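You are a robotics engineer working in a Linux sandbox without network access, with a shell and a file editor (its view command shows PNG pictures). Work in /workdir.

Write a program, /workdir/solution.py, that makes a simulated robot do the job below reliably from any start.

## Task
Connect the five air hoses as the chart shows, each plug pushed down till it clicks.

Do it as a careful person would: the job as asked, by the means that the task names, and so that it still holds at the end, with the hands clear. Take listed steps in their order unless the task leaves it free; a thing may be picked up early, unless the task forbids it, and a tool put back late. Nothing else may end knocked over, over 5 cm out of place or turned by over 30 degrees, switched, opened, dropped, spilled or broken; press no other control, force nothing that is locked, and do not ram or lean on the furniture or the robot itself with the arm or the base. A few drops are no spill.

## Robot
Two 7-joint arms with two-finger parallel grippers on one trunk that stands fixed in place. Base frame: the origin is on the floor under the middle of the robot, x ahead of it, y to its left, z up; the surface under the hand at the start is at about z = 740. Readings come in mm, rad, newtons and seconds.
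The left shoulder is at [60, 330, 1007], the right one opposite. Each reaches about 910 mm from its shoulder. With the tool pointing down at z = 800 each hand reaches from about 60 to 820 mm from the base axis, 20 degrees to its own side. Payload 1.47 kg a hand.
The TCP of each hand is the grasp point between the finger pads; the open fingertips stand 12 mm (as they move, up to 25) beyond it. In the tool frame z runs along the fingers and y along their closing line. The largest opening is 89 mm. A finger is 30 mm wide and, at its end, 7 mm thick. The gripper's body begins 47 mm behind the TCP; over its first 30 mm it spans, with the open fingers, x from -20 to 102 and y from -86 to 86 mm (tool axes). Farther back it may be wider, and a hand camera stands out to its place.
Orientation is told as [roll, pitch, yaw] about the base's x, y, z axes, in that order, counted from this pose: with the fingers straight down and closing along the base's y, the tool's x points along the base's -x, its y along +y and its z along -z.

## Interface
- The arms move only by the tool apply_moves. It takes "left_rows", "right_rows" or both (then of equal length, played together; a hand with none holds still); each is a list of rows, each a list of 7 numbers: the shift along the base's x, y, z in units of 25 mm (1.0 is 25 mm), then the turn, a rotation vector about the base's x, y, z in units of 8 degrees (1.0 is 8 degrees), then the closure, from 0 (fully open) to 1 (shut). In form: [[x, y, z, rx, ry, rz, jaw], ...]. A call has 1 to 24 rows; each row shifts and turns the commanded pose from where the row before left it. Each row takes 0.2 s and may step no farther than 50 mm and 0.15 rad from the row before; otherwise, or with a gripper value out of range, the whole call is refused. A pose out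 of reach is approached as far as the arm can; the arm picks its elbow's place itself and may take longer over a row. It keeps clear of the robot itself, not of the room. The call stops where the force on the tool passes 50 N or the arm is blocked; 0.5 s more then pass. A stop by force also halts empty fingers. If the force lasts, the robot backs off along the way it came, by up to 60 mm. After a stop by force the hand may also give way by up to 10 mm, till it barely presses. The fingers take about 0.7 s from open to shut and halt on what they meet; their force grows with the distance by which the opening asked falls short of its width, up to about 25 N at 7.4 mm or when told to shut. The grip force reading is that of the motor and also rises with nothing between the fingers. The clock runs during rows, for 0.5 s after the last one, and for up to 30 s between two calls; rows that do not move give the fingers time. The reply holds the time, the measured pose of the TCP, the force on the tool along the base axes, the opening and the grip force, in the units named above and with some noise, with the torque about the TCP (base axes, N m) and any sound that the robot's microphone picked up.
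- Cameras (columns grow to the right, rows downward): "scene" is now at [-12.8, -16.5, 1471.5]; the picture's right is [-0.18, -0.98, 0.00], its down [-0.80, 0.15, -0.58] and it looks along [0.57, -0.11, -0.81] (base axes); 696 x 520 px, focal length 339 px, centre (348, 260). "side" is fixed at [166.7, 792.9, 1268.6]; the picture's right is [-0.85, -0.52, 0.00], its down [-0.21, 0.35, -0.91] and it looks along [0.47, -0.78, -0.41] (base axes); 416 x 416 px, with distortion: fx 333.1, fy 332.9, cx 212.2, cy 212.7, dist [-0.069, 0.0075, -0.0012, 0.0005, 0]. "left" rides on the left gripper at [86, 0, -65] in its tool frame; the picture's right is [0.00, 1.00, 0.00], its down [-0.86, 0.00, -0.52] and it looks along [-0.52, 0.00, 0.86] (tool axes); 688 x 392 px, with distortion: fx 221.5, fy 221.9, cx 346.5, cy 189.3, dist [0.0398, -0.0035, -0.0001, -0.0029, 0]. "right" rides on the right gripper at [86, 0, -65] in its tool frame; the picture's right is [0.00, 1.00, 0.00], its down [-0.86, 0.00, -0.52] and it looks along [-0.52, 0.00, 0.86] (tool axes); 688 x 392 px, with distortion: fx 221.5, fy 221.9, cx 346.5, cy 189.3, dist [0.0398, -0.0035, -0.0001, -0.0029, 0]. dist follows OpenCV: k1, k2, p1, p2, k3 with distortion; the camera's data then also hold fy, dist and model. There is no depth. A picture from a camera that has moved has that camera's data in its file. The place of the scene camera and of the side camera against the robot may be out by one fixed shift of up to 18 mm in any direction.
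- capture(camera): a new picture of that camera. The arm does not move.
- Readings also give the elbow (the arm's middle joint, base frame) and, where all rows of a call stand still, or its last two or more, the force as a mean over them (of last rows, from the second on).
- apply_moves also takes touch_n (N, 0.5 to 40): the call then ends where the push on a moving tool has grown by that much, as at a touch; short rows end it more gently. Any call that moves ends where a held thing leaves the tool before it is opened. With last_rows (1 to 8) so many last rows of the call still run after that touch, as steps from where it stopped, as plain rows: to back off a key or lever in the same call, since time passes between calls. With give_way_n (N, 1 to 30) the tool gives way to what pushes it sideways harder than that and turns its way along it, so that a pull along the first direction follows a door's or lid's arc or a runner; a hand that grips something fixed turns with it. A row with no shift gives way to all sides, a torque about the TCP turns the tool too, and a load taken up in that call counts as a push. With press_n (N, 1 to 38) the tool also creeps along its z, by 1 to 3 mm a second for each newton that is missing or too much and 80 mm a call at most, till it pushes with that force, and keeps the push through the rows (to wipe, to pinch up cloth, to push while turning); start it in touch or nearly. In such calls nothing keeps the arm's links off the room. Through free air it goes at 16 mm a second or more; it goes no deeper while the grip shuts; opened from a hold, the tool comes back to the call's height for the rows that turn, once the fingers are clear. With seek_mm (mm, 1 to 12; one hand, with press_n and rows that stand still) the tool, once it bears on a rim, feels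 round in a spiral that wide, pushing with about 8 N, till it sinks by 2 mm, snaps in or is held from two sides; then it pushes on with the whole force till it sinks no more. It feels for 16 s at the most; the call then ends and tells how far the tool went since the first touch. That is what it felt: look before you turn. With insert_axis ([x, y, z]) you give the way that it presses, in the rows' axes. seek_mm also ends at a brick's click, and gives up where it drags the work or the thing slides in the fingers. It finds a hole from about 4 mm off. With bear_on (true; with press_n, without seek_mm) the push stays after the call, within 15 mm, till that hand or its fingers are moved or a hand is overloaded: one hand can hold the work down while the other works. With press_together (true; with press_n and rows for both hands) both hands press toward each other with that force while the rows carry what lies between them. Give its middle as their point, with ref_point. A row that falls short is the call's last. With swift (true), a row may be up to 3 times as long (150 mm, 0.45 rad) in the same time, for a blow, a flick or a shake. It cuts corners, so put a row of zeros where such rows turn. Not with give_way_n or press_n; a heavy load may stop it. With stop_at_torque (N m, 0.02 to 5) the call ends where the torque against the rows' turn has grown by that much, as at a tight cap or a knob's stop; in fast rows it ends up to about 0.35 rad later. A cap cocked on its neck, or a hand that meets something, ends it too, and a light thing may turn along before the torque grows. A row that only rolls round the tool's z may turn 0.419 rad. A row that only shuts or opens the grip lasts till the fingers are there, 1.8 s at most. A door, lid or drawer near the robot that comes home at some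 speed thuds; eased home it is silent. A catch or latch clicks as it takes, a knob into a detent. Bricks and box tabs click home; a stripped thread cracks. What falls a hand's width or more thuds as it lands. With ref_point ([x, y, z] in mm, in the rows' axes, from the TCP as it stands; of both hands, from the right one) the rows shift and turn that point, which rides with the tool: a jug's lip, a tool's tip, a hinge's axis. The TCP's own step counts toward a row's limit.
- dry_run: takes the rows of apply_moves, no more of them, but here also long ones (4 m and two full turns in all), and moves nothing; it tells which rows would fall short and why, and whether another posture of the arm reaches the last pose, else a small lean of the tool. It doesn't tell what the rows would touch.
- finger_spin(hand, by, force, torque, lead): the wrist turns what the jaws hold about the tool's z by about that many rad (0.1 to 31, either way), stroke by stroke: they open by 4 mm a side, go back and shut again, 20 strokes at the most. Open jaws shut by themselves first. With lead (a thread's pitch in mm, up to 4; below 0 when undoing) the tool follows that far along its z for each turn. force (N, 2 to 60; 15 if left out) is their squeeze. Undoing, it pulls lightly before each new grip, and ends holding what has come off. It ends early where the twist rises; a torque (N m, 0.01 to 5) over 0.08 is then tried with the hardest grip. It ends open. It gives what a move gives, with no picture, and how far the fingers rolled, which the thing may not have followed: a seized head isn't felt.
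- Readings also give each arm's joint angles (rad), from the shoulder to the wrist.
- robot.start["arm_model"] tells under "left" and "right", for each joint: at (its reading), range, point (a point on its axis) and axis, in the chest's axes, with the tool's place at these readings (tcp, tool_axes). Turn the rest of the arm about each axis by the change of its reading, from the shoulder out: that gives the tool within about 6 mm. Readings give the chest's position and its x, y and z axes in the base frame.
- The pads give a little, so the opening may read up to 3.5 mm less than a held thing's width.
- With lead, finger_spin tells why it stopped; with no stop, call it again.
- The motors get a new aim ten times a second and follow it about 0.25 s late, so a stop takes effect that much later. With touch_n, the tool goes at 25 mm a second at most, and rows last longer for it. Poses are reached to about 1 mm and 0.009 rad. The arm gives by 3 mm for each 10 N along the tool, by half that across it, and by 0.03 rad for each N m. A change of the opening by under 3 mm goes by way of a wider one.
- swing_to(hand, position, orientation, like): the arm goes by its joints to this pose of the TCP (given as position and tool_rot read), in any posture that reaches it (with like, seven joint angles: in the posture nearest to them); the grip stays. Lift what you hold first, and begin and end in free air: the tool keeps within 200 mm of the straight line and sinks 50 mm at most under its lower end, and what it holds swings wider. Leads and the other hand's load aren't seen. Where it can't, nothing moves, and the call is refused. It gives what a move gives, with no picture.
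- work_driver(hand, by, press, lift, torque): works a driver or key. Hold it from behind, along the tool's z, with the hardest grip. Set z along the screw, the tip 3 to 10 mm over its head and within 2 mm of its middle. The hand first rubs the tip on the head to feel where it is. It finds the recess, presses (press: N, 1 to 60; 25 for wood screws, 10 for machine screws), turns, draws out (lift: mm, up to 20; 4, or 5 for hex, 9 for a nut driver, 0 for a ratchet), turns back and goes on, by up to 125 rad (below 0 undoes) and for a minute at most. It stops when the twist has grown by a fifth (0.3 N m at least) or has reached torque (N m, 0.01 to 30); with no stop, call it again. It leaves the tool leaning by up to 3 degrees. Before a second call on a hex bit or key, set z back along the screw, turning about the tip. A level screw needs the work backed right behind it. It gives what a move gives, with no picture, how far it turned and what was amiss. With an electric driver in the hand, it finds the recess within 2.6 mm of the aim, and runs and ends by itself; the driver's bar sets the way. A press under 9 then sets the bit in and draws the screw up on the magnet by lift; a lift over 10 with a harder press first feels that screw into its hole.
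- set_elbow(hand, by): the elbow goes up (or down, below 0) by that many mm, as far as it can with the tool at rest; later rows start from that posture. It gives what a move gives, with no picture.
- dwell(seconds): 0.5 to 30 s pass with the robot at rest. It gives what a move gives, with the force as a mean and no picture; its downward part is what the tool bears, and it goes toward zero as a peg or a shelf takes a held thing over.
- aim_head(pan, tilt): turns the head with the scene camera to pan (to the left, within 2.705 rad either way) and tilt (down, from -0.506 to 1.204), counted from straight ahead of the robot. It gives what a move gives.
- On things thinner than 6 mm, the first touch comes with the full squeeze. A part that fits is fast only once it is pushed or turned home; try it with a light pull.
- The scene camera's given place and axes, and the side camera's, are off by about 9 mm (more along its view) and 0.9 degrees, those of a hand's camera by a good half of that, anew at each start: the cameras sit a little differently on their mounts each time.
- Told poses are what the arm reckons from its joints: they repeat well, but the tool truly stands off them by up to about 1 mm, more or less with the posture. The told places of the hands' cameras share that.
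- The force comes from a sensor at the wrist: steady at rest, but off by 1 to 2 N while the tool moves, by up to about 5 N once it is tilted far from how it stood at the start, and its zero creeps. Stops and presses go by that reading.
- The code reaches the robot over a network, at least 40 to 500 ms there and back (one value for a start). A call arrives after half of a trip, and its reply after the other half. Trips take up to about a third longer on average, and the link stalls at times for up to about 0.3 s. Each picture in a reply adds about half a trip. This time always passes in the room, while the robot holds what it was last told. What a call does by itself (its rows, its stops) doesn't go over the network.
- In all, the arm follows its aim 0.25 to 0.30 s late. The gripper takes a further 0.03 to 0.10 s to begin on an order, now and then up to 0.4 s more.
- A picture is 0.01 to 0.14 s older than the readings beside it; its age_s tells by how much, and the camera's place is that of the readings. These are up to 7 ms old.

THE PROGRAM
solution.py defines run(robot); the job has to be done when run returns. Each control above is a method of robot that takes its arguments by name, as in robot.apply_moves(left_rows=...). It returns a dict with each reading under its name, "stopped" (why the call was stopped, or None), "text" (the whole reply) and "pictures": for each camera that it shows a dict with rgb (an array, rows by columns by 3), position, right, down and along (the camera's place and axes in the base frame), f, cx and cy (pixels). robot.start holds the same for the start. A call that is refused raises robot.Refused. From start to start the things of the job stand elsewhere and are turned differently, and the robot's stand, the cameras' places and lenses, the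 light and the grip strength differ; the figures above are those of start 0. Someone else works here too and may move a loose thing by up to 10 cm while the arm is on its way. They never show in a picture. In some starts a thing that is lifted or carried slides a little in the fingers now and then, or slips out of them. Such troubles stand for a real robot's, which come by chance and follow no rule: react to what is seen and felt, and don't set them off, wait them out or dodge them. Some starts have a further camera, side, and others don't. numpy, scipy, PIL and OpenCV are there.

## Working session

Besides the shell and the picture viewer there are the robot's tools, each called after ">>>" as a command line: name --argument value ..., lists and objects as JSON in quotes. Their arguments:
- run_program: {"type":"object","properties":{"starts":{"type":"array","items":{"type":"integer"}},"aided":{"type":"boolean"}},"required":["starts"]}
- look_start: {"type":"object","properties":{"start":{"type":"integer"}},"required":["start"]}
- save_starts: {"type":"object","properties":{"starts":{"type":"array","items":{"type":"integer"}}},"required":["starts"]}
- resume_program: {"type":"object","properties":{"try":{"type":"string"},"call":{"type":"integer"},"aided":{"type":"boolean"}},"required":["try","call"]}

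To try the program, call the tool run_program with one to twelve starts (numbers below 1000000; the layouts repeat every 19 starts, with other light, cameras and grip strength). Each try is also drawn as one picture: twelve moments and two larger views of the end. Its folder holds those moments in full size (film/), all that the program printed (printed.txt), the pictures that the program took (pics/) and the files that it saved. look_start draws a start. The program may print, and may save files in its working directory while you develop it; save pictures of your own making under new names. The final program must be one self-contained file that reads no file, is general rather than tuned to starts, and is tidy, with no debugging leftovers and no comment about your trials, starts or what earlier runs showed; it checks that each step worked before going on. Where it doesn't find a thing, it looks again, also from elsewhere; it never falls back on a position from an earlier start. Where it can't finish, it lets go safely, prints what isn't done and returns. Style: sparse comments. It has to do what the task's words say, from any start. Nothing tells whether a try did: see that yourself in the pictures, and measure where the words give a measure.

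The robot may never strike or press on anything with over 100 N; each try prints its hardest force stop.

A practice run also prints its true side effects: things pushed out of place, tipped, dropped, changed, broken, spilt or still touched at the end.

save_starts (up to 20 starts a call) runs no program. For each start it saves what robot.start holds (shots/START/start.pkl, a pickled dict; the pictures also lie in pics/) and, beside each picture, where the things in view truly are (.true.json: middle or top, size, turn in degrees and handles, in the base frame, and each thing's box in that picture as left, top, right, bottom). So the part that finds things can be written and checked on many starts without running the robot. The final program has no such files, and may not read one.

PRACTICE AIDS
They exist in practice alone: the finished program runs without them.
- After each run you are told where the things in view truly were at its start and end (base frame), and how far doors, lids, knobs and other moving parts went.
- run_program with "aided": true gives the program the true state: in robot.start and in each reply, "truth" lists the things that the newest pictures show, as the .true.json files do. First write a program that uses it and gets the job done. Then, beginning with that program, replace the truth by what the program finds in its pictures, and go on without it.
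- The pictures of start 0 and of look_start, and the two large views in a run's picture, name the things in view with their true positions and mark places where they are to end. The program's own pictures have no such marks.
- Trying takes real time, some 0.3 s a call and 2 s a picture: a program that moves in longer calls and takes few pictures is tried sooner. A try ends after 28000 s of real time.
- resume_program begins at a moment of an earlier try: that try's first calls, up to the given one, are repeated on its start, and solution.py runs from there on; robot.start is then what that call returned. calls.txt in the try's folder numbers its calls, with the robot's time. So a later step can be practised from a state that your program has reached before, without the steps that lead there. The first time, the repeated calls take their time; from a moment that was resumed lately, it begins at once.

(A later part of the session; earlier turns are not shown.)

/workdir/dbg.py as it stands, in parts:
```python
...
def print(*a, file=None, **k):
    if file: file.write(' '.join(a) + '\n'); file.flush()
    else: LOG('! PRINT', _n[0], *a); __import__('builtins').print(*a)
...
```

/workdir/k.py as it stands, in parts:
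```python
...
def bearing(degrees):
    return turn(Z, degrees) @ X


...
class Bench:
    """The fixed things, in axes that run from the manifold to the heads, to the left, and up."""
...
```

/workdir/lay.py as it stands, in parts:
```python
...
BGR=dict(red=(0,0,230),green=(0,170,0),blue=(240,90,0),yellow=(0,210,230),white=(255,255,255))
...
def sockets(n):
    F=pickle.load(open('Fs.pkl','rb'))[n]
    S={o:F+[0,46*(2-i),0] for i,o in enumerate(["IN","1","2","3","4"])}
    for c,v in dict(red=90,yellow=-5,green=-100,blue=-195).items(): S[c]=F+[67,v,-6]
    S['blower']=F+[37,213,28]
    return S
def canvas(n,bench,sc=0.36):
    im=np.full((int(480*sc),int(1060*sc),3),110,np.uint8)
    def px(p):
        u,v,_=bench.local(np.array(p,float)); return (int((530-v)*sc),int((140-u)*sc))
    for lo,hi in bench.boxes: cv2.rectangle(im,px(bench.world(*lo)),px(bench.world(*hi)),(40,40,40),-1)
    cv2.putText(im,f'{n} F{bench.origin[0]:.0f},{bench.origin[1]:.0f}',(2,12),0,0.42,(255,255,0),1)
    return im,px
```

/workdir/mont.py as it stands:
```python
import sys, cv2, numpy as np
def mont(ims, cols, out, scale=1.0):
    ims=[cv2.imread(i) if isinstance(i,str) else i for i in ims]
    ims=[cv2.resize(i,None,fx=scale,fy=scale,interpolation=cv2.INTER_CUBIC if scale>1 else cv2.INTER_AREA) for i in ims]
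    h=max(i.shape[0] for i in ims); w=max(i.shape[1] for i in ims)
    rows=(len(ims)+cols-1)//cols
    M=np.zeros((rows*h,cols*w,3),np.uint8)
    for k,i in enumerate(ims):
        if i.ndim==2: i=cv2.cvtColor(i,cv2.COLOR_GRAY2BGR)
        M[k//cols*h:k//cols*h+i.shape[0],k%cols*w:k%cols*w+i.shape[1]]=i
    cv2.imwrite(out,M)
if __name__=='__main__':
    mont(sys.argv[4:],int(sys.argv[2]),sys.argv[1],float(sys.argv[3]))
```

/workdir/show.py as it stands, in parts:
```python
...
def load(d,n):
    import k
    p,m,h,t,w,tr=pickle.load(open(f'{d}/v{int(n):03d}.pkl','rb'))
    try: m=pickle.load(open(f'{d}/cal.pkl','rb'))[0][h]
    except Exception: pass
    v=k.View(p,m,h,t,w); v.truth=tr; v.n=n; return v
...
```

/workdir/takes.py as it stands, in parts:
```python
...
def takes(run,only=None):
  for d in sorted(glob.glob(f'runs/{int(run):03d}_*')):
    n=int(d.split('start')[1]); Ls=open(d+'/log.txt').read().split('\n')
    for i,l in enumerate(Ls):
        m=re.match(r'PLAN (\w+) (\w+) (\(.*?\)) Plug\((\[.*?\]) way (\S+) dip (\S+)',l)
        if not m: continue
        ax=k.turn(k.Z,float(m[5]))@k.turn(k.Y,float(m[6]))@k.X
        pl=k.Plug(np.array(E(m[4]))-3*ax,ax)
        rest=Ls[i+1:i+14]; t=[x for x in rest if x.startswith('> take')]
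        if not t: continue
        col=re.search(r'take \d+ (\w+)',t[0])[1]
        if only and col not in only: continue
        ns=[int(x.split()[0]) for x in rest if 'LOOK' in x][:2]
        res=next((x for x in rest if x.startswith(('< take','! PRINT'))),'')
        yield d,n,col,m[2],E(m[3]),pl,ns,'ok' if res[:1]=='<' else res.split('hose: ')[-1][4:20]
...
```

View /workdir/v/a.png

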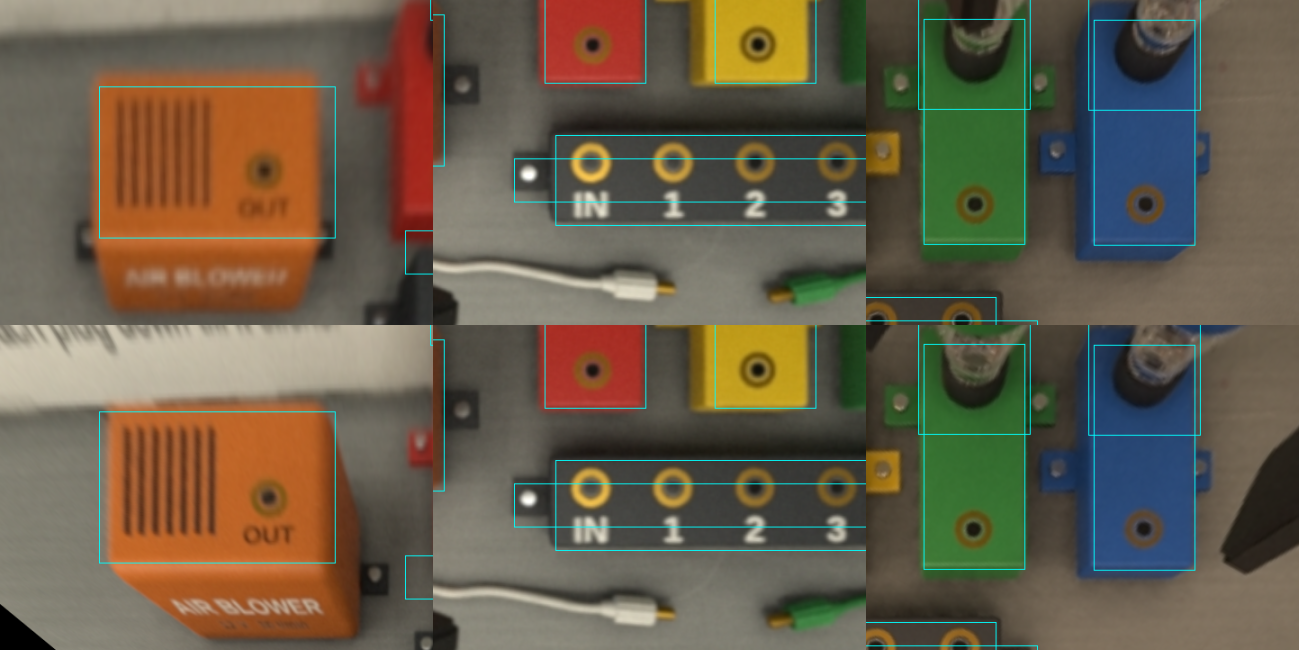

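```bash
cd /workdir && cat > tails.py <<'P'
import re,sys,glob,numpy as np,k
from lay import *
from mont import *
from ast import literal_eval as E
b=k.Bench(sockets(16)); ims={c:canvas(16,b,0.72) for c in ('yellow','green','blue','red','white')}
for d in [d for r in sys.argv[1:] for d in sorted(glob.glob(f'runs/{int(r):03d}_*'))]:
    n=int(d.split('start')[1]); off=sockets(16)['2']-sockets(n%19)['2']; plan=None; col=None; fresh=False
    for l in open(d+'/log.txt'):
        if l.startswith('> find_ends'): m=re.search(r'\d+ (\w+)(\[.*\])',l); col=m[1]; two=len(E(m[2]))==2
        if l.startswith('PLAN') and 'Grasp' in l and two: plan=(col,np.array(E(re.search(r'Plug\((\[.*?\])',l)[1])),np.array(E(re.search(r'\[\[.*\]\]',l)[0])),np.array(E(l.split('tail ')[1]))); fresh=True
        if l.startswith('< find_ends') and not two and fresh and plan[0]==col:
            fresh=False; m=re.search(r'Plug\((\[.*?\]) way (\S+) dip (\S+)',l); p=E(m[1])+off; im,px=ims[col]
            cv2.line(im,px(plan[3]+off),px(p),(70,70,70),1)
            cv2.line(im,px(p),px(p-40*k.bearing(float(m[2]))),BGR[col],1); cv2.circle(im,px(p),3,BGR[col],-1)
            cv2.putText(im,f'{n}:{m[3]}',px(p+[-12,10,0]),0,0.33,(0,0,0),1)
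            cv2.circle(im,px(plan[2][-1][:3]+off),4,BGR[col],-1)
mont([i[0][20:260,90:600] for i in ims.values()],2,'v/a.png',1.3)
P
python3 tails.py 7
```

```text
(no output)
```

View /workdir/v/a.png

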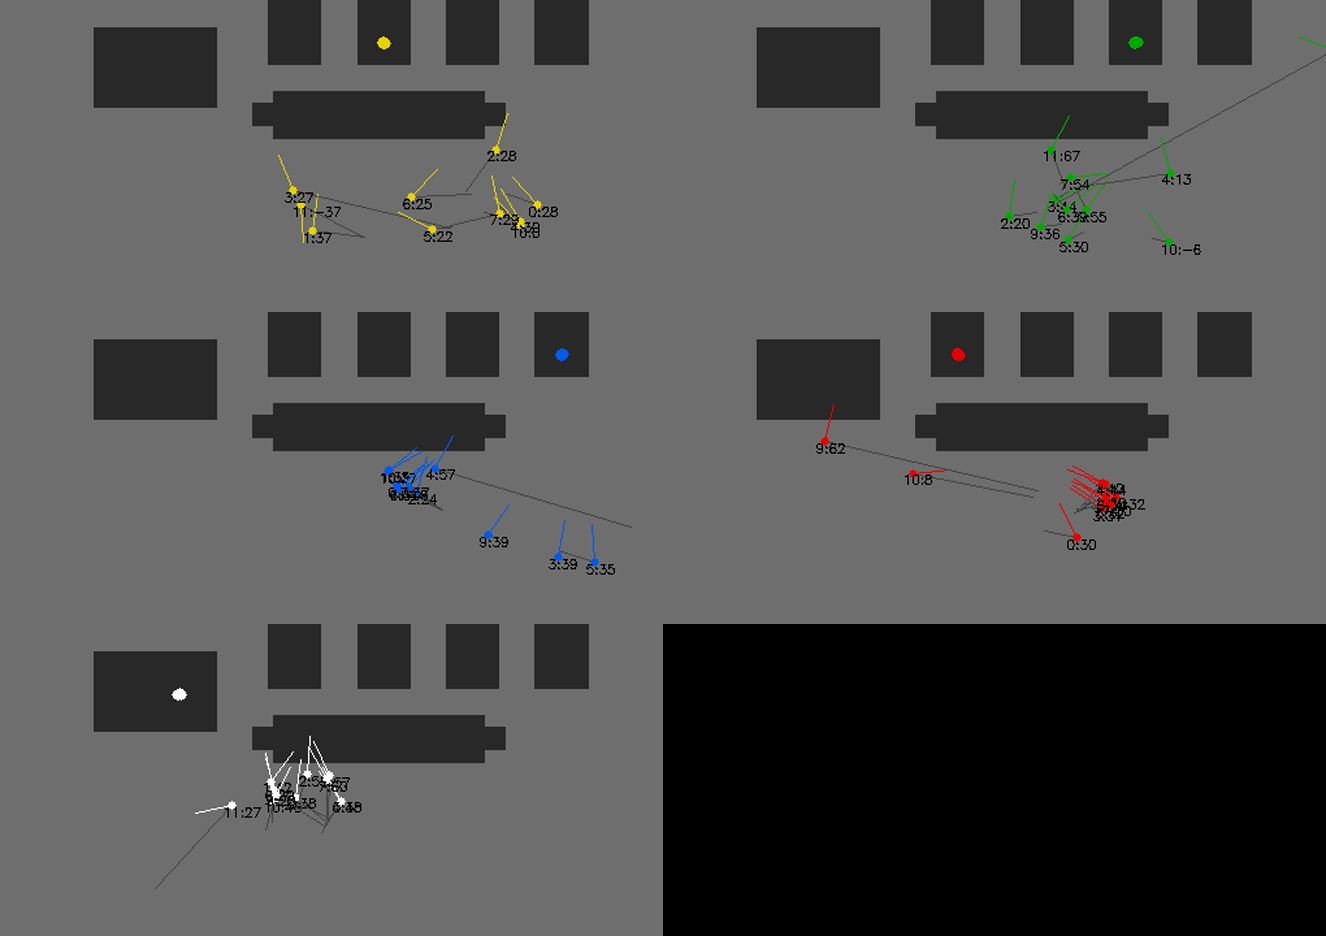

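```bash
cd /workdir && ./L 7 0 211 217 f | grep '^ ' | cut -c1-120; python3 -c "
import k,pickle
s=pickle.load(open('shots/0/start.pkl','rb')); print(s['arm_model']['right']['range'])"; cat runs/007*/log.txt | grep -E "REFUSED|HEARD [^s]" | cut -c1-200 | sort | uniq -c | head; cat runs/007*/log.txt | grep -E "^ +[0-9]+ (ap|sw)" | sed -E 's/.* w [0-9.]+//; s/ [a-z]\[[^]]*\]t[0-9]+ ih\[[^]]*\]//g' | cut -c1-130 | sort | uniq -c | sort -rn | head -12; grep -c " dry " runs/007*/log.txt | cut -d: -f2 | tr '\n' ' '; grep -B3 -A1 -E "passed|blocked" runs/007_start9/log.txt | cut -c1-220
```

```text
  211 sw r 445.00 [480.7,-226.7,970.4] [0.0,0.96,-2.9] [2.87,0.48,-2.45,2.63,2.32,0.1,-2.02] [1.0,-0.4,-0.3] w 88.80
  213 ap r 447.50 [525.9,-303.5,842.3] [0.0,0.96,-2.9] [2.06,-0.09,-2.05,2.56,2.78,0.42,-3.01] [0.8,-0.4,-0.3] w 59.70
  215 ap r 449.80 [522.1,-247.5,823.7] [-0.03,0.96,-2.93] [3.04,-0.1,-2.89,2.56,2.99,0.48,-3.06] [0.8,-0.4,0.1] w 59.70
  217 ap r 451.90 [523.2,-241.3,816.5] [-0.05,0.96,-2.93] [3.04,-0.13,-2.88,2.54,2.98,0.49,-3.06] [1.0,-0.5,-0.2] w 26.7
[[-3.05433, 3.05433], [-2.02458, 2.05949], [-3.05433, 3.05433], [-0.05236, 3.15905], [-3.05433, 3.05433], [-1.65806, 3.10669], [-3.05433, 3.05433]]
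      1   626 ap r 1309.50 [619.9,18.2,965.3] [0.0,0.0,-1.54] [0.54,0.72,0.03,1.02,-0.02,1.4,-1.04] [-1.4,0.3,-0.1] w 26.80 HEARD thud 
     48   REFUSED swing_to it found no way there; nothing moved
   2507   
    170  8  
     96  20 4 HEARD snap it sank and bears again, or is held from two sides; the commanded pose is now the measured one
     26  26 5  
     24  20 4  it sank and bears again, or is held from two sides; the commanded pose is now the measured one
     19  5  
     16  26 7  it sank and bears again, or is held from two sides; the commanded pose is now the measured one
     15  8  the force on the tool changed by as much as was asked; the commanded pose now lies on the row's line, as far along as the tool
     13  26 5  it sank and bears again, or is held from two sides; the commanded pose is now the measured one
     12  5  the force on the tool changed by as much as was asked; the commanded pose now lies on the row's line, as far along as the tool
     10  6  
      9  6  the force on the tool changed by as much as was asked; the commanded pose now lies on the row's line, as far along as the tool
2 1 4 1 7 5 1 4 1 6 0 4   96 ap l 151.90 [598.5,171.8,811.2] [0.0,0.0,1.58] [0.33,0.49,-0.04,1.84,0.03,0.8,-1.3] [0.7,0.1,0.1] w 59.90  
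  97 LOOK left
  98 ap l 153.90 [595.7,173.8,781.3] [0.0,0.0,1.53] [0.31,0.54,-0.03,1.87,0.03,0.73,-1.34] [-0.6,0.4,2.3] w 26.70  
  99 ap l 155.60 [596.1,174.2,775.8] [-0.0,-0.0,1.53] [0.31,0.55,-0.03,1.87,0.02,0.72,-1.34] [-0.3,0.9,1.4] w 27.30 8  the force on the tool passed its limit at 50 N (the readings are from after the stop); the commanded 
! PRINT 99 yellow hose: the fingers met something beside the plug
```

```bash
cd /workdir && ls && wc -l src/*.py && cat build.sh ed.py && cat src/a_head.py src/b_kin.py src/c_grip.py src/d_view.py
```

```text
Fs.pkl
L
__pycache__
base.py
build.sh
dbg.py
ed.py
geo.py
k.py
lay.py
mont.py
pics
presses.py
probe.py
runs
shots
show.py
solution.py
src
src_v1
start0
t1.py
t2.py
t3.py
t4.py
t5.py
t6.py
t7.py
t8.py
tails.py
takes.py
v
   60 src/a_head.py
   65 src/b_kin.py
   45 src/c_grip.py
  103 src/d_view.py
  124 src/e_sock.py
  143 src/f_plug.py
   20 src/f_pzchart.py
   48 src/g_bench.py
  103 src/h_arm.py
  199 src/i_plan.py
  253 src/j_job.py
 1163 total
#!/bin/bash
cd /workdir
python3 - <<'P'
import glob
open('k.py','w').write('\n\n'.join(open(f).read().strip('\n')+'\n' for f in sorted(glob.glob('src/*.py'))))
P
if [ "$1" = final ]; then cp k.py solution.py; else cat k.py dbg.py > solution.py; fi
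python3 -m py_compile solution.py
def sub(f,a,b):
    f=f if '.' in f else __import__('glob').glob(f'src/*{f}*.py')[0]
    s=open(f).read(); assert s.count(a)==1,(f,s.count(a),a); open(f,'w').write(s.replace(a,b))
"""Connect the five air hoses as the chart shows.

A plug is taken with the hand leaning along it, so that a quarter turn stands it pin-down
over its socket. Lengths are in mm; poses are (position, rotation matrix) in the base frame.
"""
import itertools

import cv2
import numpy as np
from scipy import ndimage, optimize
from scipy.spatial.transform import Rotation

X, Y, Z = np.eye(3)
DOWN = np.diag([-1.0, 1.0, -1.0])
SIDE = {"left": 1.0, "right": -1.0}


class Trouble(Exception):
    """A step did not work."""


def unit(v):
    v = np.asarray(v, float)
    return v / np.linalg.norm(v, axis=-1, keepdims=True)


def norm(v):
    return np.linalg.norm(v, axis=-1)


def spin(rotvec):
    return cv2.Rodrigues(np.asarray(rotvec, float))[0]


def turn(axis, degrees):
    return spin(unit(axis) * np.radians(degrees))


def between(R_from, R_to):
    return Rotation.from_matrix(R_to @ R_from.T).as_rotvec()


def bearing(degrees):
    return turn(Z, degrees) @ X


def heading(v):
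    return np.degrees(np.arctan2(v[1], v[0]))


def wrap(degrees):
    return (degrees + 180) % 360 - 180


def angle(a, b):
    return np.degrees(np.arccos(np.clip(unit(a) @ unit(b), -1, 1)))


def attitude(yaw, pitch):
    return turn(Z, yaw) @ turn(Y, pitch) @ DOWN
class Kinematics:
    """One arm's chain of joints, to judge beforehand what it can reach."""

    def __init__(self, start, hand):
        model = start["arm_model"][hand]
        chest, axes = np.array(start["chest position"]), np.array(start["chest axes"])
        self.at = np.array(model["at"])
        self.low, self.high = np.array(model["range"]).T
        self.points = chest + np.array(model["point"]) @ axes
        self.axes = unit(np.array(model["axis"]) @ axes)
        self.tcp = chest + np.array(model["tcp"]) @ axes
        self.tool = (np.array(model["tool_axes"]) @ axes).T
        self.shoulder, self.side = self.points[0], SIDE[hand]
        self.low[3] = 0.5

    def forward(self, q):
        R, t = np.eye(3), np.zeros(3)
        points, axes = np.empty((7, 3)), np.empty((7, 3))
        for i in range(7):
            points[i], axes[i] = R @ self.points[i] + t, R @ self.axes[i]
            R = R @ spin(self.axes[i] * (q[i] - self.at[i]))
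            t = points[i] - R @ self.points[i]
        return R @ self.tcp + t, R @ self.tool, points, axes

    def solve(self, p, R, q, steps=40, margin=0.06):
        """Joint angles near q that give the pose with the elbow high, or None."""
        q = np.array(q, float)
        low, high = self.low + margin, self.high - margin
        for i in range(steps):
            at, R_at, points, axes = self.forward(q)
            error = np.r_[(p - at) / 300, cv2.Rodrigues(R @ R_at.T)[0].ravel()]
            size = norm(error)
            if size < 0.003 and i >= steps // 3:
                return q
            J = np.r_[np.cross(axes, at - points).T / 300, axes.T]
            lift = np.zeros(7)
            if i < steps // 3:
                lift[:3] = np.cross(axes[:3], points[3] - points[:3])[:, 2] / 400
            error *= min(1, 0.5 / max(size, 1e-9))
            for _ in range(2):
                step = lift + J.T @ np.linalg.solve(J @ J.T + 4e-4 * np.eye(6), error - J @ lift)
                stuck = ((q <= low) & (step < 0)) | ((q >= high) & (step > 0))
                if not stuck.any():
                    break
                J[:, stuck], lift[stuck] = 0, 0
            q = np.clip(q + step * min(1, 0.6 / max(abs(step).max(), 1e-9)), low, high)
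        return None

    def postures(self, p, R):
        """The ways of reaching a pose, with the wrist wound one way or the other."""
        swing = -self.side * np.radians(heading(p - 150 * R[:, 2] - self.shoulder))
        found = []
        for wind in (-2, 2):
            q = self.solve(p, R, [swing, 0.3, 0, 1.7, 0, 1.4, wind], 30)
            if q is not None and all(norm(q - other) > 1.5 for other in found):
                found.append(q)
        return found

    def follow(self, poses, q):
        for p, R in poses:
            q_next = self.solve(p, R, q, 9)
            if q_next is None or abs(q_next - q).max() > 1.6:
                return None
            q = q_next
        return q
def fingertip(width):
    return np.interp(width, [0, 18, 36, 53, 72, 89], [24.2, 25.2, 24.7, 22.4, 18.0, 12.0])


def gripper_boxes(width):
    """The hand as boxes (low corner, high corner) in the tool frame; the fingers come first."""
    y, z = width / 2, fingertip(width)
    finger = [((-15, y, z - 16), (15, y + 7, z)),
              ((-15, y, z - 38), (15, y + 12, z - 16)),
              ((-16, y + 2, z - 58), (16, y + 21, z - 38)),
              ((-15, y + 4, z - 72), (15, y + 32, z - 52)),
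              ((-8, 20, -95), (8, 50 + 0.4 * width, -45))]
    mirrored = [((a[0], -b[1], a[2]), (b[0], -a[1], b[2])) for a, b in finger]
    body = [((-22, -42, -80), (28, 42, -47)),
            ((-34, -48, -150), (36, 48, -80)),
            ((-55, -16, -120), (-30, 16, -80)),
            ((36, -7, -125), (62, 7, -95)),
            ((58, -7, -105), (82, 7, -78)),
            ((72, -16, -96), (112, 16, -54)),
            ((-45, -45, -290), (45, 45, -150))]
    return np.array(finger + mirrored + body, float)


def corners(box):
    return np.array(list(itertools.product(*np.transpose(box))))


def box_distance(points, boxes):
    """Signed distance of each point from the nearest box."""
    q = abs(points[:, None] - boxes.mean(1)) - (boxes[:, 1] - boxes[:, 0]) / 2
    return (norm(np.maximum(q, 0)) + np.minimum(q.max(-1), 0)).min(1)


def skin(boxes, step):
    points = []
    for low, high in boxes:
        lines = [np.linspace(a, b, int(np.ceil((b - a) / step)) + 1) for a, b in zip(low, high)]
        grid = np.array(list(itertools.product(*lines)))
        points.append(grid[((grid == low) | (grid == high)).sum(1) >= 2])
    return np.concatenate(points)


GAPE = 27.0
HAND = gripper_boxes(GAPE)
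HAND_SKIN = skin(HAND, 20)
TABLE = 740.0
HUES = {"red": (0, 13), "orange": (22, 8), "yellow": (44, 17), "green": (135, 42), "blue": (216, 26)}


def ramp(v, zero, one):
    return np.clip((v - zero) / (one - zero), 0, 1)


class View:
    """A picture with its camera; mount is the shift and turn by which the told camera is off."""

    def __init__(self, picture, mount, hand=None, tool=None, width=None):
        self.rgb = np.asarray(picture["rgb"], np.float32)
        self.focal = np.array([picture["f"], picture.get("fy", picture["f"])])
        self.centre = np.array([picture["cx"], picture["cy"]])
        self.dist = np.array(picture.get("dist", np.zeros(5)), float)
        self.told = np.array(picture["position"], float)
        self.told_axes = np.array([picture["right"], picture["down"], picture["along"]]).T
        self.hand, self.tool, self.width = hand, tool, width
        self.correct(mount)

    def correct(self, mount):
        self.eye = self.told + self.told_axes @ mount[:3]
        self.axes = self.told_axes @ spin(mount[3:6])
        self.maps = {}

    def project(self, points):
        c = (np.asarray(points, float) - self.eye) @ self.axes
        depth = np.maximum(c[..., 2], norm(c[..., :2]) / 2.2 + 1e-6)
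        x, y = c[..., 0] / depth, c[..., 1] / depth
        k1, k2, p1, p2, k3 = self.dist
        r = x * x + y * y
        gain = 1 + r * (k1 + r * (k2 + r * k3))
        return np.stack([x * gain + 2 * p1 * x * y + p2 * (r + 2 * x * x),
                         y * gain + 2 * p2 * x * y + p1 * (r + 2 * y * y)], -1) * self.focal + self.centre

    def rays(self, pixels):
        flat = (np.reshape(pixels, (-1, 1, 2)) - self.centre) / self.focal
        flat = cv2.undistortPoints(flat, np.eye(3), self.dist).reshape(-1, 2)
        return unit(np.c_[flat, np.ones(len(flat))] @ self.axes.T)

    def on_level(self, pixels, z):
        rays = self.rays(pixels)
        return self.eye + rays * ((z - self.eye[2]) / np.minimum(rays[:, 2], -1e-3))[:, None]

    @staticmethod
    def read(image, pixels):
        pixels = np.asarray(pixels, np.float32)
        flat = pixels.reshape(-1, 2)
        padded = np.r_[flat, np.zeros((256 - len(flat) % 256, 2), np.float32)].reshape(-1, 256, 2)
        values = cv2.remap(image, padded, None, cv2.INTER_LINEAR)
        return values.reshape(-1, *image.shape[2:])[:len(flat)].reshape(pixels.shape[:-1] + image.shape[2:])

    def at(self, name, points):
        return self.read(self[name], self.project(points))

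    def __getitem__(self, name):
        if name not in self.maps:
            made = self._coloured(name) if name in HUES else getattr(self, "_" + name)()
            self.maps[name] = made.astype(np.float32)
        return self.maps[name]

    def outline(self, solids):
        mask = np.zeros(self.rgb.shape[:2], np.uint8)
        for points in solids:
            cv2.fillConvexPoly(mask, cv2.convexHull(np.rint(self.project(points)).astype(np.int32)), 1)
        return mask

    def _clear(self):
        """Where the camera's own hand does not hide the room."""
        if self.tool is None:
            return np.ones(self.rgb.shape[:2])
        p, R = self.tool
        return 1 - self.outline(p + corners(box) @ R.T for box in gripper_boxes(self.width)[:11])

    def _balanced(self):
        """The picture scaled so that the grey surroundings come out at 1."""
        smooth = cv2.GaussianBlur(self.rgb, (0, 0), 0.6)
        some = smooth[::4, ::4][self["clear"][::4, ::4] > 0]
        top = some.max(1)
        grey = some[(top > 40) & (some.min(1) > 0.62 * top)]
        if len(grey) < 100:
            return smooth / 110
        level = grey.mean(1, keepdims=True)
        return smooth / (np.median(grey / level, 0) * np.median(level))

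    def _hsv(self):
        return cv2.cvtColor(self["balanced"], cv2.COLOR_RGB2HSV)

    def _coloured(self, name):
        hue, saturation, value = cv2.split(self["hsv"])
        middle, spread = HUES[name]
        return (ramp(abs(wrap(hue - middle)), spread + 3, spread - 3) * ramp(saturation, 0.2, 0.55)
                * ramp(saturation * value, 0.05, 0.12))

    def _white(self):
        level = self["balanced"].min(2)
        filled = cv2.morphologyEx(level, cv2.MORPH_CLOSE, np.ones((5, 5)))
        around = cv2.morphologyEx(filled, cv2.MORPH_OPEN, cv2.getStructuringElement(cv2.MORPH_ELLIPSE, (43, 43)))
        return ramp(level / np.maximum(around, 0.4), 1.08, 1.33) * ramp(self["hsv"][..., 1], 0.3, 0.2)

    def _dark(self):
        return ramp(self["hsv"][..., 2], 0.8, 0.55)
```

```bash
cd /workdir && cat src/e_sock.py src/f_plug.py src/f_pzchart.py
```

```text
OUTLETS = ["IN", "1", "2", "3", "4"]
HEADS = ["red", "yellow", "green", "blue"]
OUTLET_PITCH = 46.0
MANIFOLD_TOP, HEAD_TOP, BLOWER_TOP = TABLE + 33, TABLE + 27, TABLE + 61


def level_grid(middle, half_x, half_y, z, step):
    x, y = np.meshgrid(np.arange(-half_x, half_x + step / 2, step),
                       np.arange(-half_y, half_y + step / 2, step), indexing="ij")
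    return np.stack([x + middle[0], y + middle[1], np.full(x.shape, z)], -1)


def merged(views, name, grid):
    seen = sum(v.at("clear", grid) for v in views)
    return sum(v.at(name, grid) * v.at("clear", grid) for v in views) / np.maximum(seen, 0.5)


def ring_mean(image, inner, outer, step):
    r = norm(level_grid((0, 0), 18, 18, 0, step))
    kernel = ((r >= inner) & (r <= outer)).astype(np.float32)
    return cv2.filter2D(image, -1, kernel / kernel.sum(), borderType=cv2.BORDER_CONSTANT)


def find_manifold(views):
    """The row of five brass rings on a dark bar, from left to right, or None."""
    step = 3.0
    grid = level_grid((620, 0), 300, 600, MANIFOLD_TOP, step)
    rings = 0
    for v in views:
        clear = v.at("clear", grid)
        brass = v.at("yellow", grid) * clear
        spot = ring_mean(brass, 0, 11, step) - 2 * ring_mean(brass, 16, 19, step)
        rings = rings + np.clip(spot, 0, 0.3) * ring_mean(v.at("dark", grid) * clear, 13, 19, step)
    rings = np.sqrt(np.maximum(cv2.GaussianBlur(rings, (0, 0), 1.5), 0))
    best, row = 0.12, None
    for yaw in range(-40, 41, 2):
        offsets = np.outer([2, 1, 0, -1, -2], bearing(90 + yaw) * OUTLET_PITCH)
        score = np.mean([ndimage.shift(rings, -o[:2] / step, order=1) for o in offsets], 0)
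        if score.max() > best:
            best, row = score.max(), grid.reshape(-1, 3)[score.argmax()] + offsets
    return row


def find_socket(view, colour, middle, z):
    """The dark hole amid a top face of that colour, or None."""
    step = 1.5
    grid = level_grid(middle, 150, 360, z, step)
    value = view.at("hsv", grid)[..., 2]
    face = ring_mean(value, 12, 16, step)
    uneven = np.sqrt(np.maximum(ring_mean(value ** 2, 12, 16, step) - face ** 2, 0))
    score = (face - ring_mean(value, 0, 4, step) - 1.5 * uneven) / np.maximum(face, 0.2)
    score *= ramp(ring_mean(view.at(colour, grid) * view.at("clear", grid), 12, 16, step), 0.6, 0.85)
    return grid.reshape(-1, 3)[score.argmax()] if score.max() > 0.2 else None


def centre_ring(view, guess, search):
    """The point near guess about which the picture is symmetric like a socket, or None."""
    patch = level_grid((0, 0), 12, 12, 0, 1.0).reshape(-1, 3)
    patch = patch[norm(patch) <= 12.5]
    radius = norm(patch)

    def lopsided(places):
        seen = view.at("balanced", places[:, None] + patch)
        seen = seen - seen.mean(1, keepdims=True)
        score = ((seen - seen[:, ::-1]) ** 2).sum((1, 2)) / (2 * (seen ** 2).sum((1, 2)) + 1e-6)
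        brass = seen[:, (radius > 7) & (radius < 10), 0].mean(1) - seen[:, radius < 3, 0].mean(1)
        return score + (brass < 0.1)

    place = np.asarray(guess, float)
    for half, step in ((search, 1.0), (0.9, 0.3), (0.2, 0.1)):
        places = level_grid(place, half, half, place[2], step).reshape(-1, 3)
        score = lopsided(places)
        place = places[score.argmin()]
    return place if score.min() < 0.2 and view.at("clear", place + patch).min() > 0.9 else None


def adjust(sockets, sightings):
    """The sockets' places and both hand cameras' mounts that best explain the sightings."""
    names = list(sockets)
    views = {v for _, v, _ in sightings}
    spread = np.tile([6, 6, 10, 0.01, 0.01, 0.01], 2)
    first = np.ravel([sockets[n] for n in names])

    def unpack(x):
        return dict(zip(SIDE, (x[:12] * spread).reshape(2, 6))), dict(zip(names, (first + x[12:]).reshape(-1, 3)))

    def misses(x):
        mounts, places = unpack(x)
        for view in views:
            view.correct(mounts[view.hand])
        return np.array([(v.project(places[n]) - px) * ((places[n] - v.eye) @ v.axes[:, 2]) / v.focal
                         for n, v, px in sightings])

    fit = optimize.least_squares(lambda x: np.r_[misses(x).ravel(), 0.5 * x[:12], 0.02 * x[12:]],
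                                 np.zeros(12 + len(first)), loss="cauchy")
    return (*unpack(fit.x), norm(misses(fit.x)))


def calibrate(views, middle):
    """Mounts and sockets: first by the sockets that a colour tells apart, then by all ten."""
    found = {}
    for name, colour, z in [(c, c, HEAD_TOP) for c in HEADS] + [("blower", "orange", BLOWER_TOP)]:
        for view in views:
            guess = find_socket(view, colour, middle, z)
            place = None if guess is None else centre_ring(view, guess, 3)
            if place is not None:
                found.setdefault(name, []).append((view, place))
    sockets = {n: np.median([p for _, p in seen], 0) for n, seen in found.items() if len(seen) >= 3}
    if len(sockets) < 5:
        raise Trouble("the sockets of the heads and the blower were not all found")
    _, sockets, _ = adjust(sockets, [(n, v, v.project(p)) for n in sockets for v, p in found[n]
                                     if norm(p - sockets[n]) < 45])
    row = find_manifold(views)
    if row is None:
        raise Trouble("the manifold was not found")
    sockets.update(zip(OUTLETS, row))
    for search in (8, 2):
        places = [(n, v, centre_ring(v, sockets[n], search)) for n in sockets for v in views]
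        sightings = [(n, v, v.project(p)) for n, v, p in places if p is not None]
        mounts, sockets, misses = adjust(sockets, sightings)
    good = [key for (n, v, _), miss in zip(sightings, misses) if miss < 1.5 for key in (n, v.hand)]
    if min(map(good.count, sockets)) < 3 or min(map(good.count, SIDE)) < 15:
        raise Trouble("the sockets were not seen well enough")
    return mounts, sockets
COLOURS = HEADS + ["white"]
# Stretches along a plug's axis from the middle of its body, as (from, radius, to, radius).
PIN, BODY, COLLAR, STUB = (12, 3.7, 25, 3.4), (-12, 7.9, 12, 7.9), (-20, 3.8, -12, 5.5), (-33, 3.0, -20, 3.0)
CIRCLE = np.array([[np.cos(t), np.sin(t)] for t in np.linspace(0, 2 * np.pi, 16, endpoint=False)])


class Plug:
    """The middle of a plug's body, the way its pin points, and how well that matches the pictures."""

    def __init__(self, middle, axis, match=0.0):
        self.middle, self.axis, self.match = np.array(middle, float), unit(axis), match

    def across(self):
        side = unit(np.cross(Z if abs(self.axis[2]) < 0.95 else X, self.axis))
        return np.array([side, np.cross(self.axis, side)])

    def solid(self, part, grow=0.0):
        ring = CIRCLE @ self.across()
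        return self.middle + np.r_[(part[0] - grow) * self.axis + (part[1] + grow) * ring,
                                   (part[2] + grow) * self.axis + (part[3] + grow) * ring]

    def lowest(self):
        return np.r_[self.solid(PIN), self.solid(BODY)][:, 2].min()

    def nudged(self, x):
        return Plug(self.middle + x[:3], self.axis + x[3:] @ self.across() / 20)


def plug_layers(view, colour):
    """Per pixel: looks like the hose, looks like brass, and is not hidden by anything else."""
    if ("plug", colour) not in view.maps:
        others = sum(view[c] for c in COLOURS if c not in (colour, "yellow"))
        free = view["clear"] * (1 - cv2.dilate(np.clip(others, 0, 1), None))
        view.maps["plug", colour] = np.dstack([view[colour], view["yellow"], free])
    return view.maps["plug", colour]


class Window:
    """The part of one picture around a plug, to compare with a drawing of it."""

    def __init__(self, view, colour, plug):
        self.view, self.alike = view, colour == "yellow"
        near = view.outline([plug.solid((-20, 8, 24, 6), 7)])
        x, y, w, h = cv2.boundingRect(near)
        self.origin, self.size = np.array([x, y]), (w, h)
        layers = plug_layers(view, colour)[y:y + h, x:x + w]
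        self.seen = layers[..., :2].copy()
        body = view.outline([plug.solid(BODY)])[y:y + h, x:x + w] > 0
        if colour == "white" and body.any():
            level = view["balanced"][y:y + h, x:x + w].min(2)
            self.seen[..., 0] *= ramp(level / (np.percentile(level[body], 75) + 1e-3), 0.5, 0.68)
        front = view.outline([plug.solid(PIN, 6)])
        self.weight = np.dstack([near, near * front * (not self.alike)])[y:y + h, x:x + w] * layers[..., 2:]
        self.useful = view.at("clear", plug.middle + np.outer([-14, -7, 0, 7, 14, 22], plug.axis)).mean() > 0.8

    def draw(self, plug):
        w, h = self.size
        body, pin = np.zeros((2, 4 * h, 4 * w), np.uint8)
        for part in (PIN, BODY, COLLAR, STUB):
            pixels = ((self.view.project(plug.solid(part)) - self.origin + 0.5) * 4 - 0.5) * 16
            cv2.fillConvexPoly(pin if part is PIN and not self.alike else body,
                               cv2.convexHull(np.rint(pixels).astype(np.int32)), 255, cv2.LINE_8, 4)
        if (self.view.eye - plug.middle) @ plug.axis > PIN[0]:
            body = cv2.subtract(body, pin)
        else:
            pin = cv2.subtract(pin, body)
        small = cv2.resize(cv2.merge([body, pin]), self.size, interpolation=cv2.INTER_AREA)
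        return cv2.GaussianBlur(small / np.float32(255), (0, 0), 0.7)

    def difference(self, plug, blur):
        return cv2.GaussianBlur((self.draw(plug) - self.seen) * self.weight, (0, 0), blur).ravel()

    def match(self, plug):
        drawn, seen = self.draw(plug) * self.weight, self.seen * self.weight
        return 2 * (drawn * seen).sum() / ((drawn ** 2).sum() + (seen ** 2).sum() + 1)


def fit_plug(views, colour, plug, prior=None):
    """Move a guessed plug till its outline fits in all views."""
    first = plug

    def resting(p):
        gap = p.lowest() - TABLE
        return [2 * min(gap, 0) + 1.5 * np.tanh(gap / 2), *(0.03 * (p.middle - first.middle)), *(p.axis - first.axis)]

    for blur in (2.0, 1.0, 0.7):
        windows = [w for w in (Window(v, colour, plug) for v in views) if w.useful]
        if not windows:
            return Plug(plug.middle, plug.axis)

        def residual(p):
            return np.concatenate([w.difference(p, blur) for w in windows] + [(prior or resting)(p)])

        r = residual(plug)
        for _ in range(4):
            J = np.transpose([residual(plug.nudged(d)) - residual(plug.nudged(-d)) for d in 0.7 * np.eye(5)]) / 1.4
            step = -np.linalg.solve(J.T @ J + 0.01 * np.eye(5), J.T @ r)
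            trials = [plug.nudged(step * k * min(1, 6 / (norm(step) + 1e-9))) for k in (0, 0.4, 1)]
            plug, r = min(((p, residual(p)) for p in trials), key=lambda t: t[1] @ t[1])
            if norm(step) < 0.1 or plug is trials[0]:
                break
    plug.match = np.mean([w.match(plug) for w in windows])
    return plug


def likely_axis(views, colour, middle):
    """The way a plug at middle would point, by a few telling spots around it."""
    axes = np.array([turn(Z, h) @ turn(Y, dip) @ X for dip in (0, 18, 40, 70, -20) for h in range(0, 360, 10)])
    spots = [(s, w, 0, 1.0) for s in (-8, 0, 8) for w in (-5, 5)] + [(s, 0, 0, 1.0) for s in (-17, -24, -31)]
    spots += [(s, w, 0, -0.7) for s, v in ((-20, 9), (-6, 12), (6, 12), (18, 8)) for w in (-v, v)]
    spots += [(16, 0, 1, 1.5), (20, 0, 1, 1.5), (31, 0, 0, -1.5), (37, 0, 0, -1.0)]
    along, aside, layer, weight = np.transpose(spots)
    score = 0
    for view in views:
        side = unit(np.cross(axes, view.eye - middle))
        points = middle + axes[:, None] * along[:, None] + side[:, None] * aside[:, None]
        seen = view.read(plug_layers(view, colour), view.project(points))
        score = score + ((np.where(layer > 0, seen[..., 1], seen[..., 0]) - 0.5) * seen[..., 2]) @ weight
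    score = score / len(views) - abs(axes[:, 2])
    return Plug(middle, axes[score.argmax()], score.max())


def find_plugs(views, colour, middle, half_x, half_y, allowed=None, most=2):
    """The plugs of one colour about middle, the best match first."""
    step, grids, blobs = 2.5, [], []
    for height in (8, 14, 21, 29, 38, 50, 66):
        grid = level_grid(middle, half_x, half_y, TABLE + height, step)
        seen = [v.read(plug_layers(v, colour), v.project(grid)) for v in views]
        paint = sum(s[..., 0] * s[..., 2] for s in seen) / np.maximum(sum(s[..., 2] for s in seen), 0.7)
        grids.append(grid)
        blobs.append(ring_mean(paint ** 2, 0, 8, step) - ring_mean(paint, 15, 19, step) - height / 400)
    grids, blobs = np.array(grids), np.array(blobs)
    peaks = (blobs == ndimage.maximum_filter(blobs, (3, 7, 7))) & (blobs > 0.3)
    places = [p for p in grids[peaks][np.argsort(-blobs[peaks])] if allowed is None or allowed(p)]
    guesses = sorted((likely_axis(views, colour, p) for p in places[:20]), key=lambda p: -p.match)
    tried, plugs = [], []
    for guess in guesses:
        if len(tried) < most + 2 and all(norm(guess.middle - p.middle) > 14 for p in tried):
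            tried.append(fit_plug(views, colour, guess))
    for plug in sorted(tried, key=lambda p: -p.match):
        if plug.match > 0.8 and all(norm(plug.middle - p.middle) > 25 for p in plugs):
            plugs.append(plug)
    return plugs[:most]
def labels(view, colour):
    """Middle and length, in pixels, of the long solid patches of one colour."""
    mask = cv2.morphologyEx(np.uint8(view[colour] * view["clear"] > 0.25), cv2.MORPH_CLOSE, np.ones((5, 5)))
    for contour in cv2.findContours(mask, cv2.RETR_EXTERNAL, cv2.CHAIN_APPROX_SIMPLE)[0]:
        middle, size, _ = cv2.minAreaRect(contour)
        short, long = sorted(size)
        if long > 25 and 2.5 * short < long < 14 * short and cv2.contourArea(contour) > 0.6 * long * short:
            yield (*middle, long)


def read_chart(view):
    """The colours on the chart's lines for outlets 1 to 4: four like labels, one under the other."""
    for four in itertools.product(*(labels(view, colour) for colour in HEADS)):
        four = np.array(four)
        order = np.argsort(-view.rays(four[:, :2])[:, 2])
        steps, length = np.diff(four[order, :2], axis=0), four[:, 2].mean()
        step = steps.mean(0)
        if norm(steps - step).max() < 0.3 * norm(step) < 0.15 * length and np.ptp(four[:, 2]) < 0.35 * length:
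            return tuple(HEADS[i] for i in order)
    return None
```

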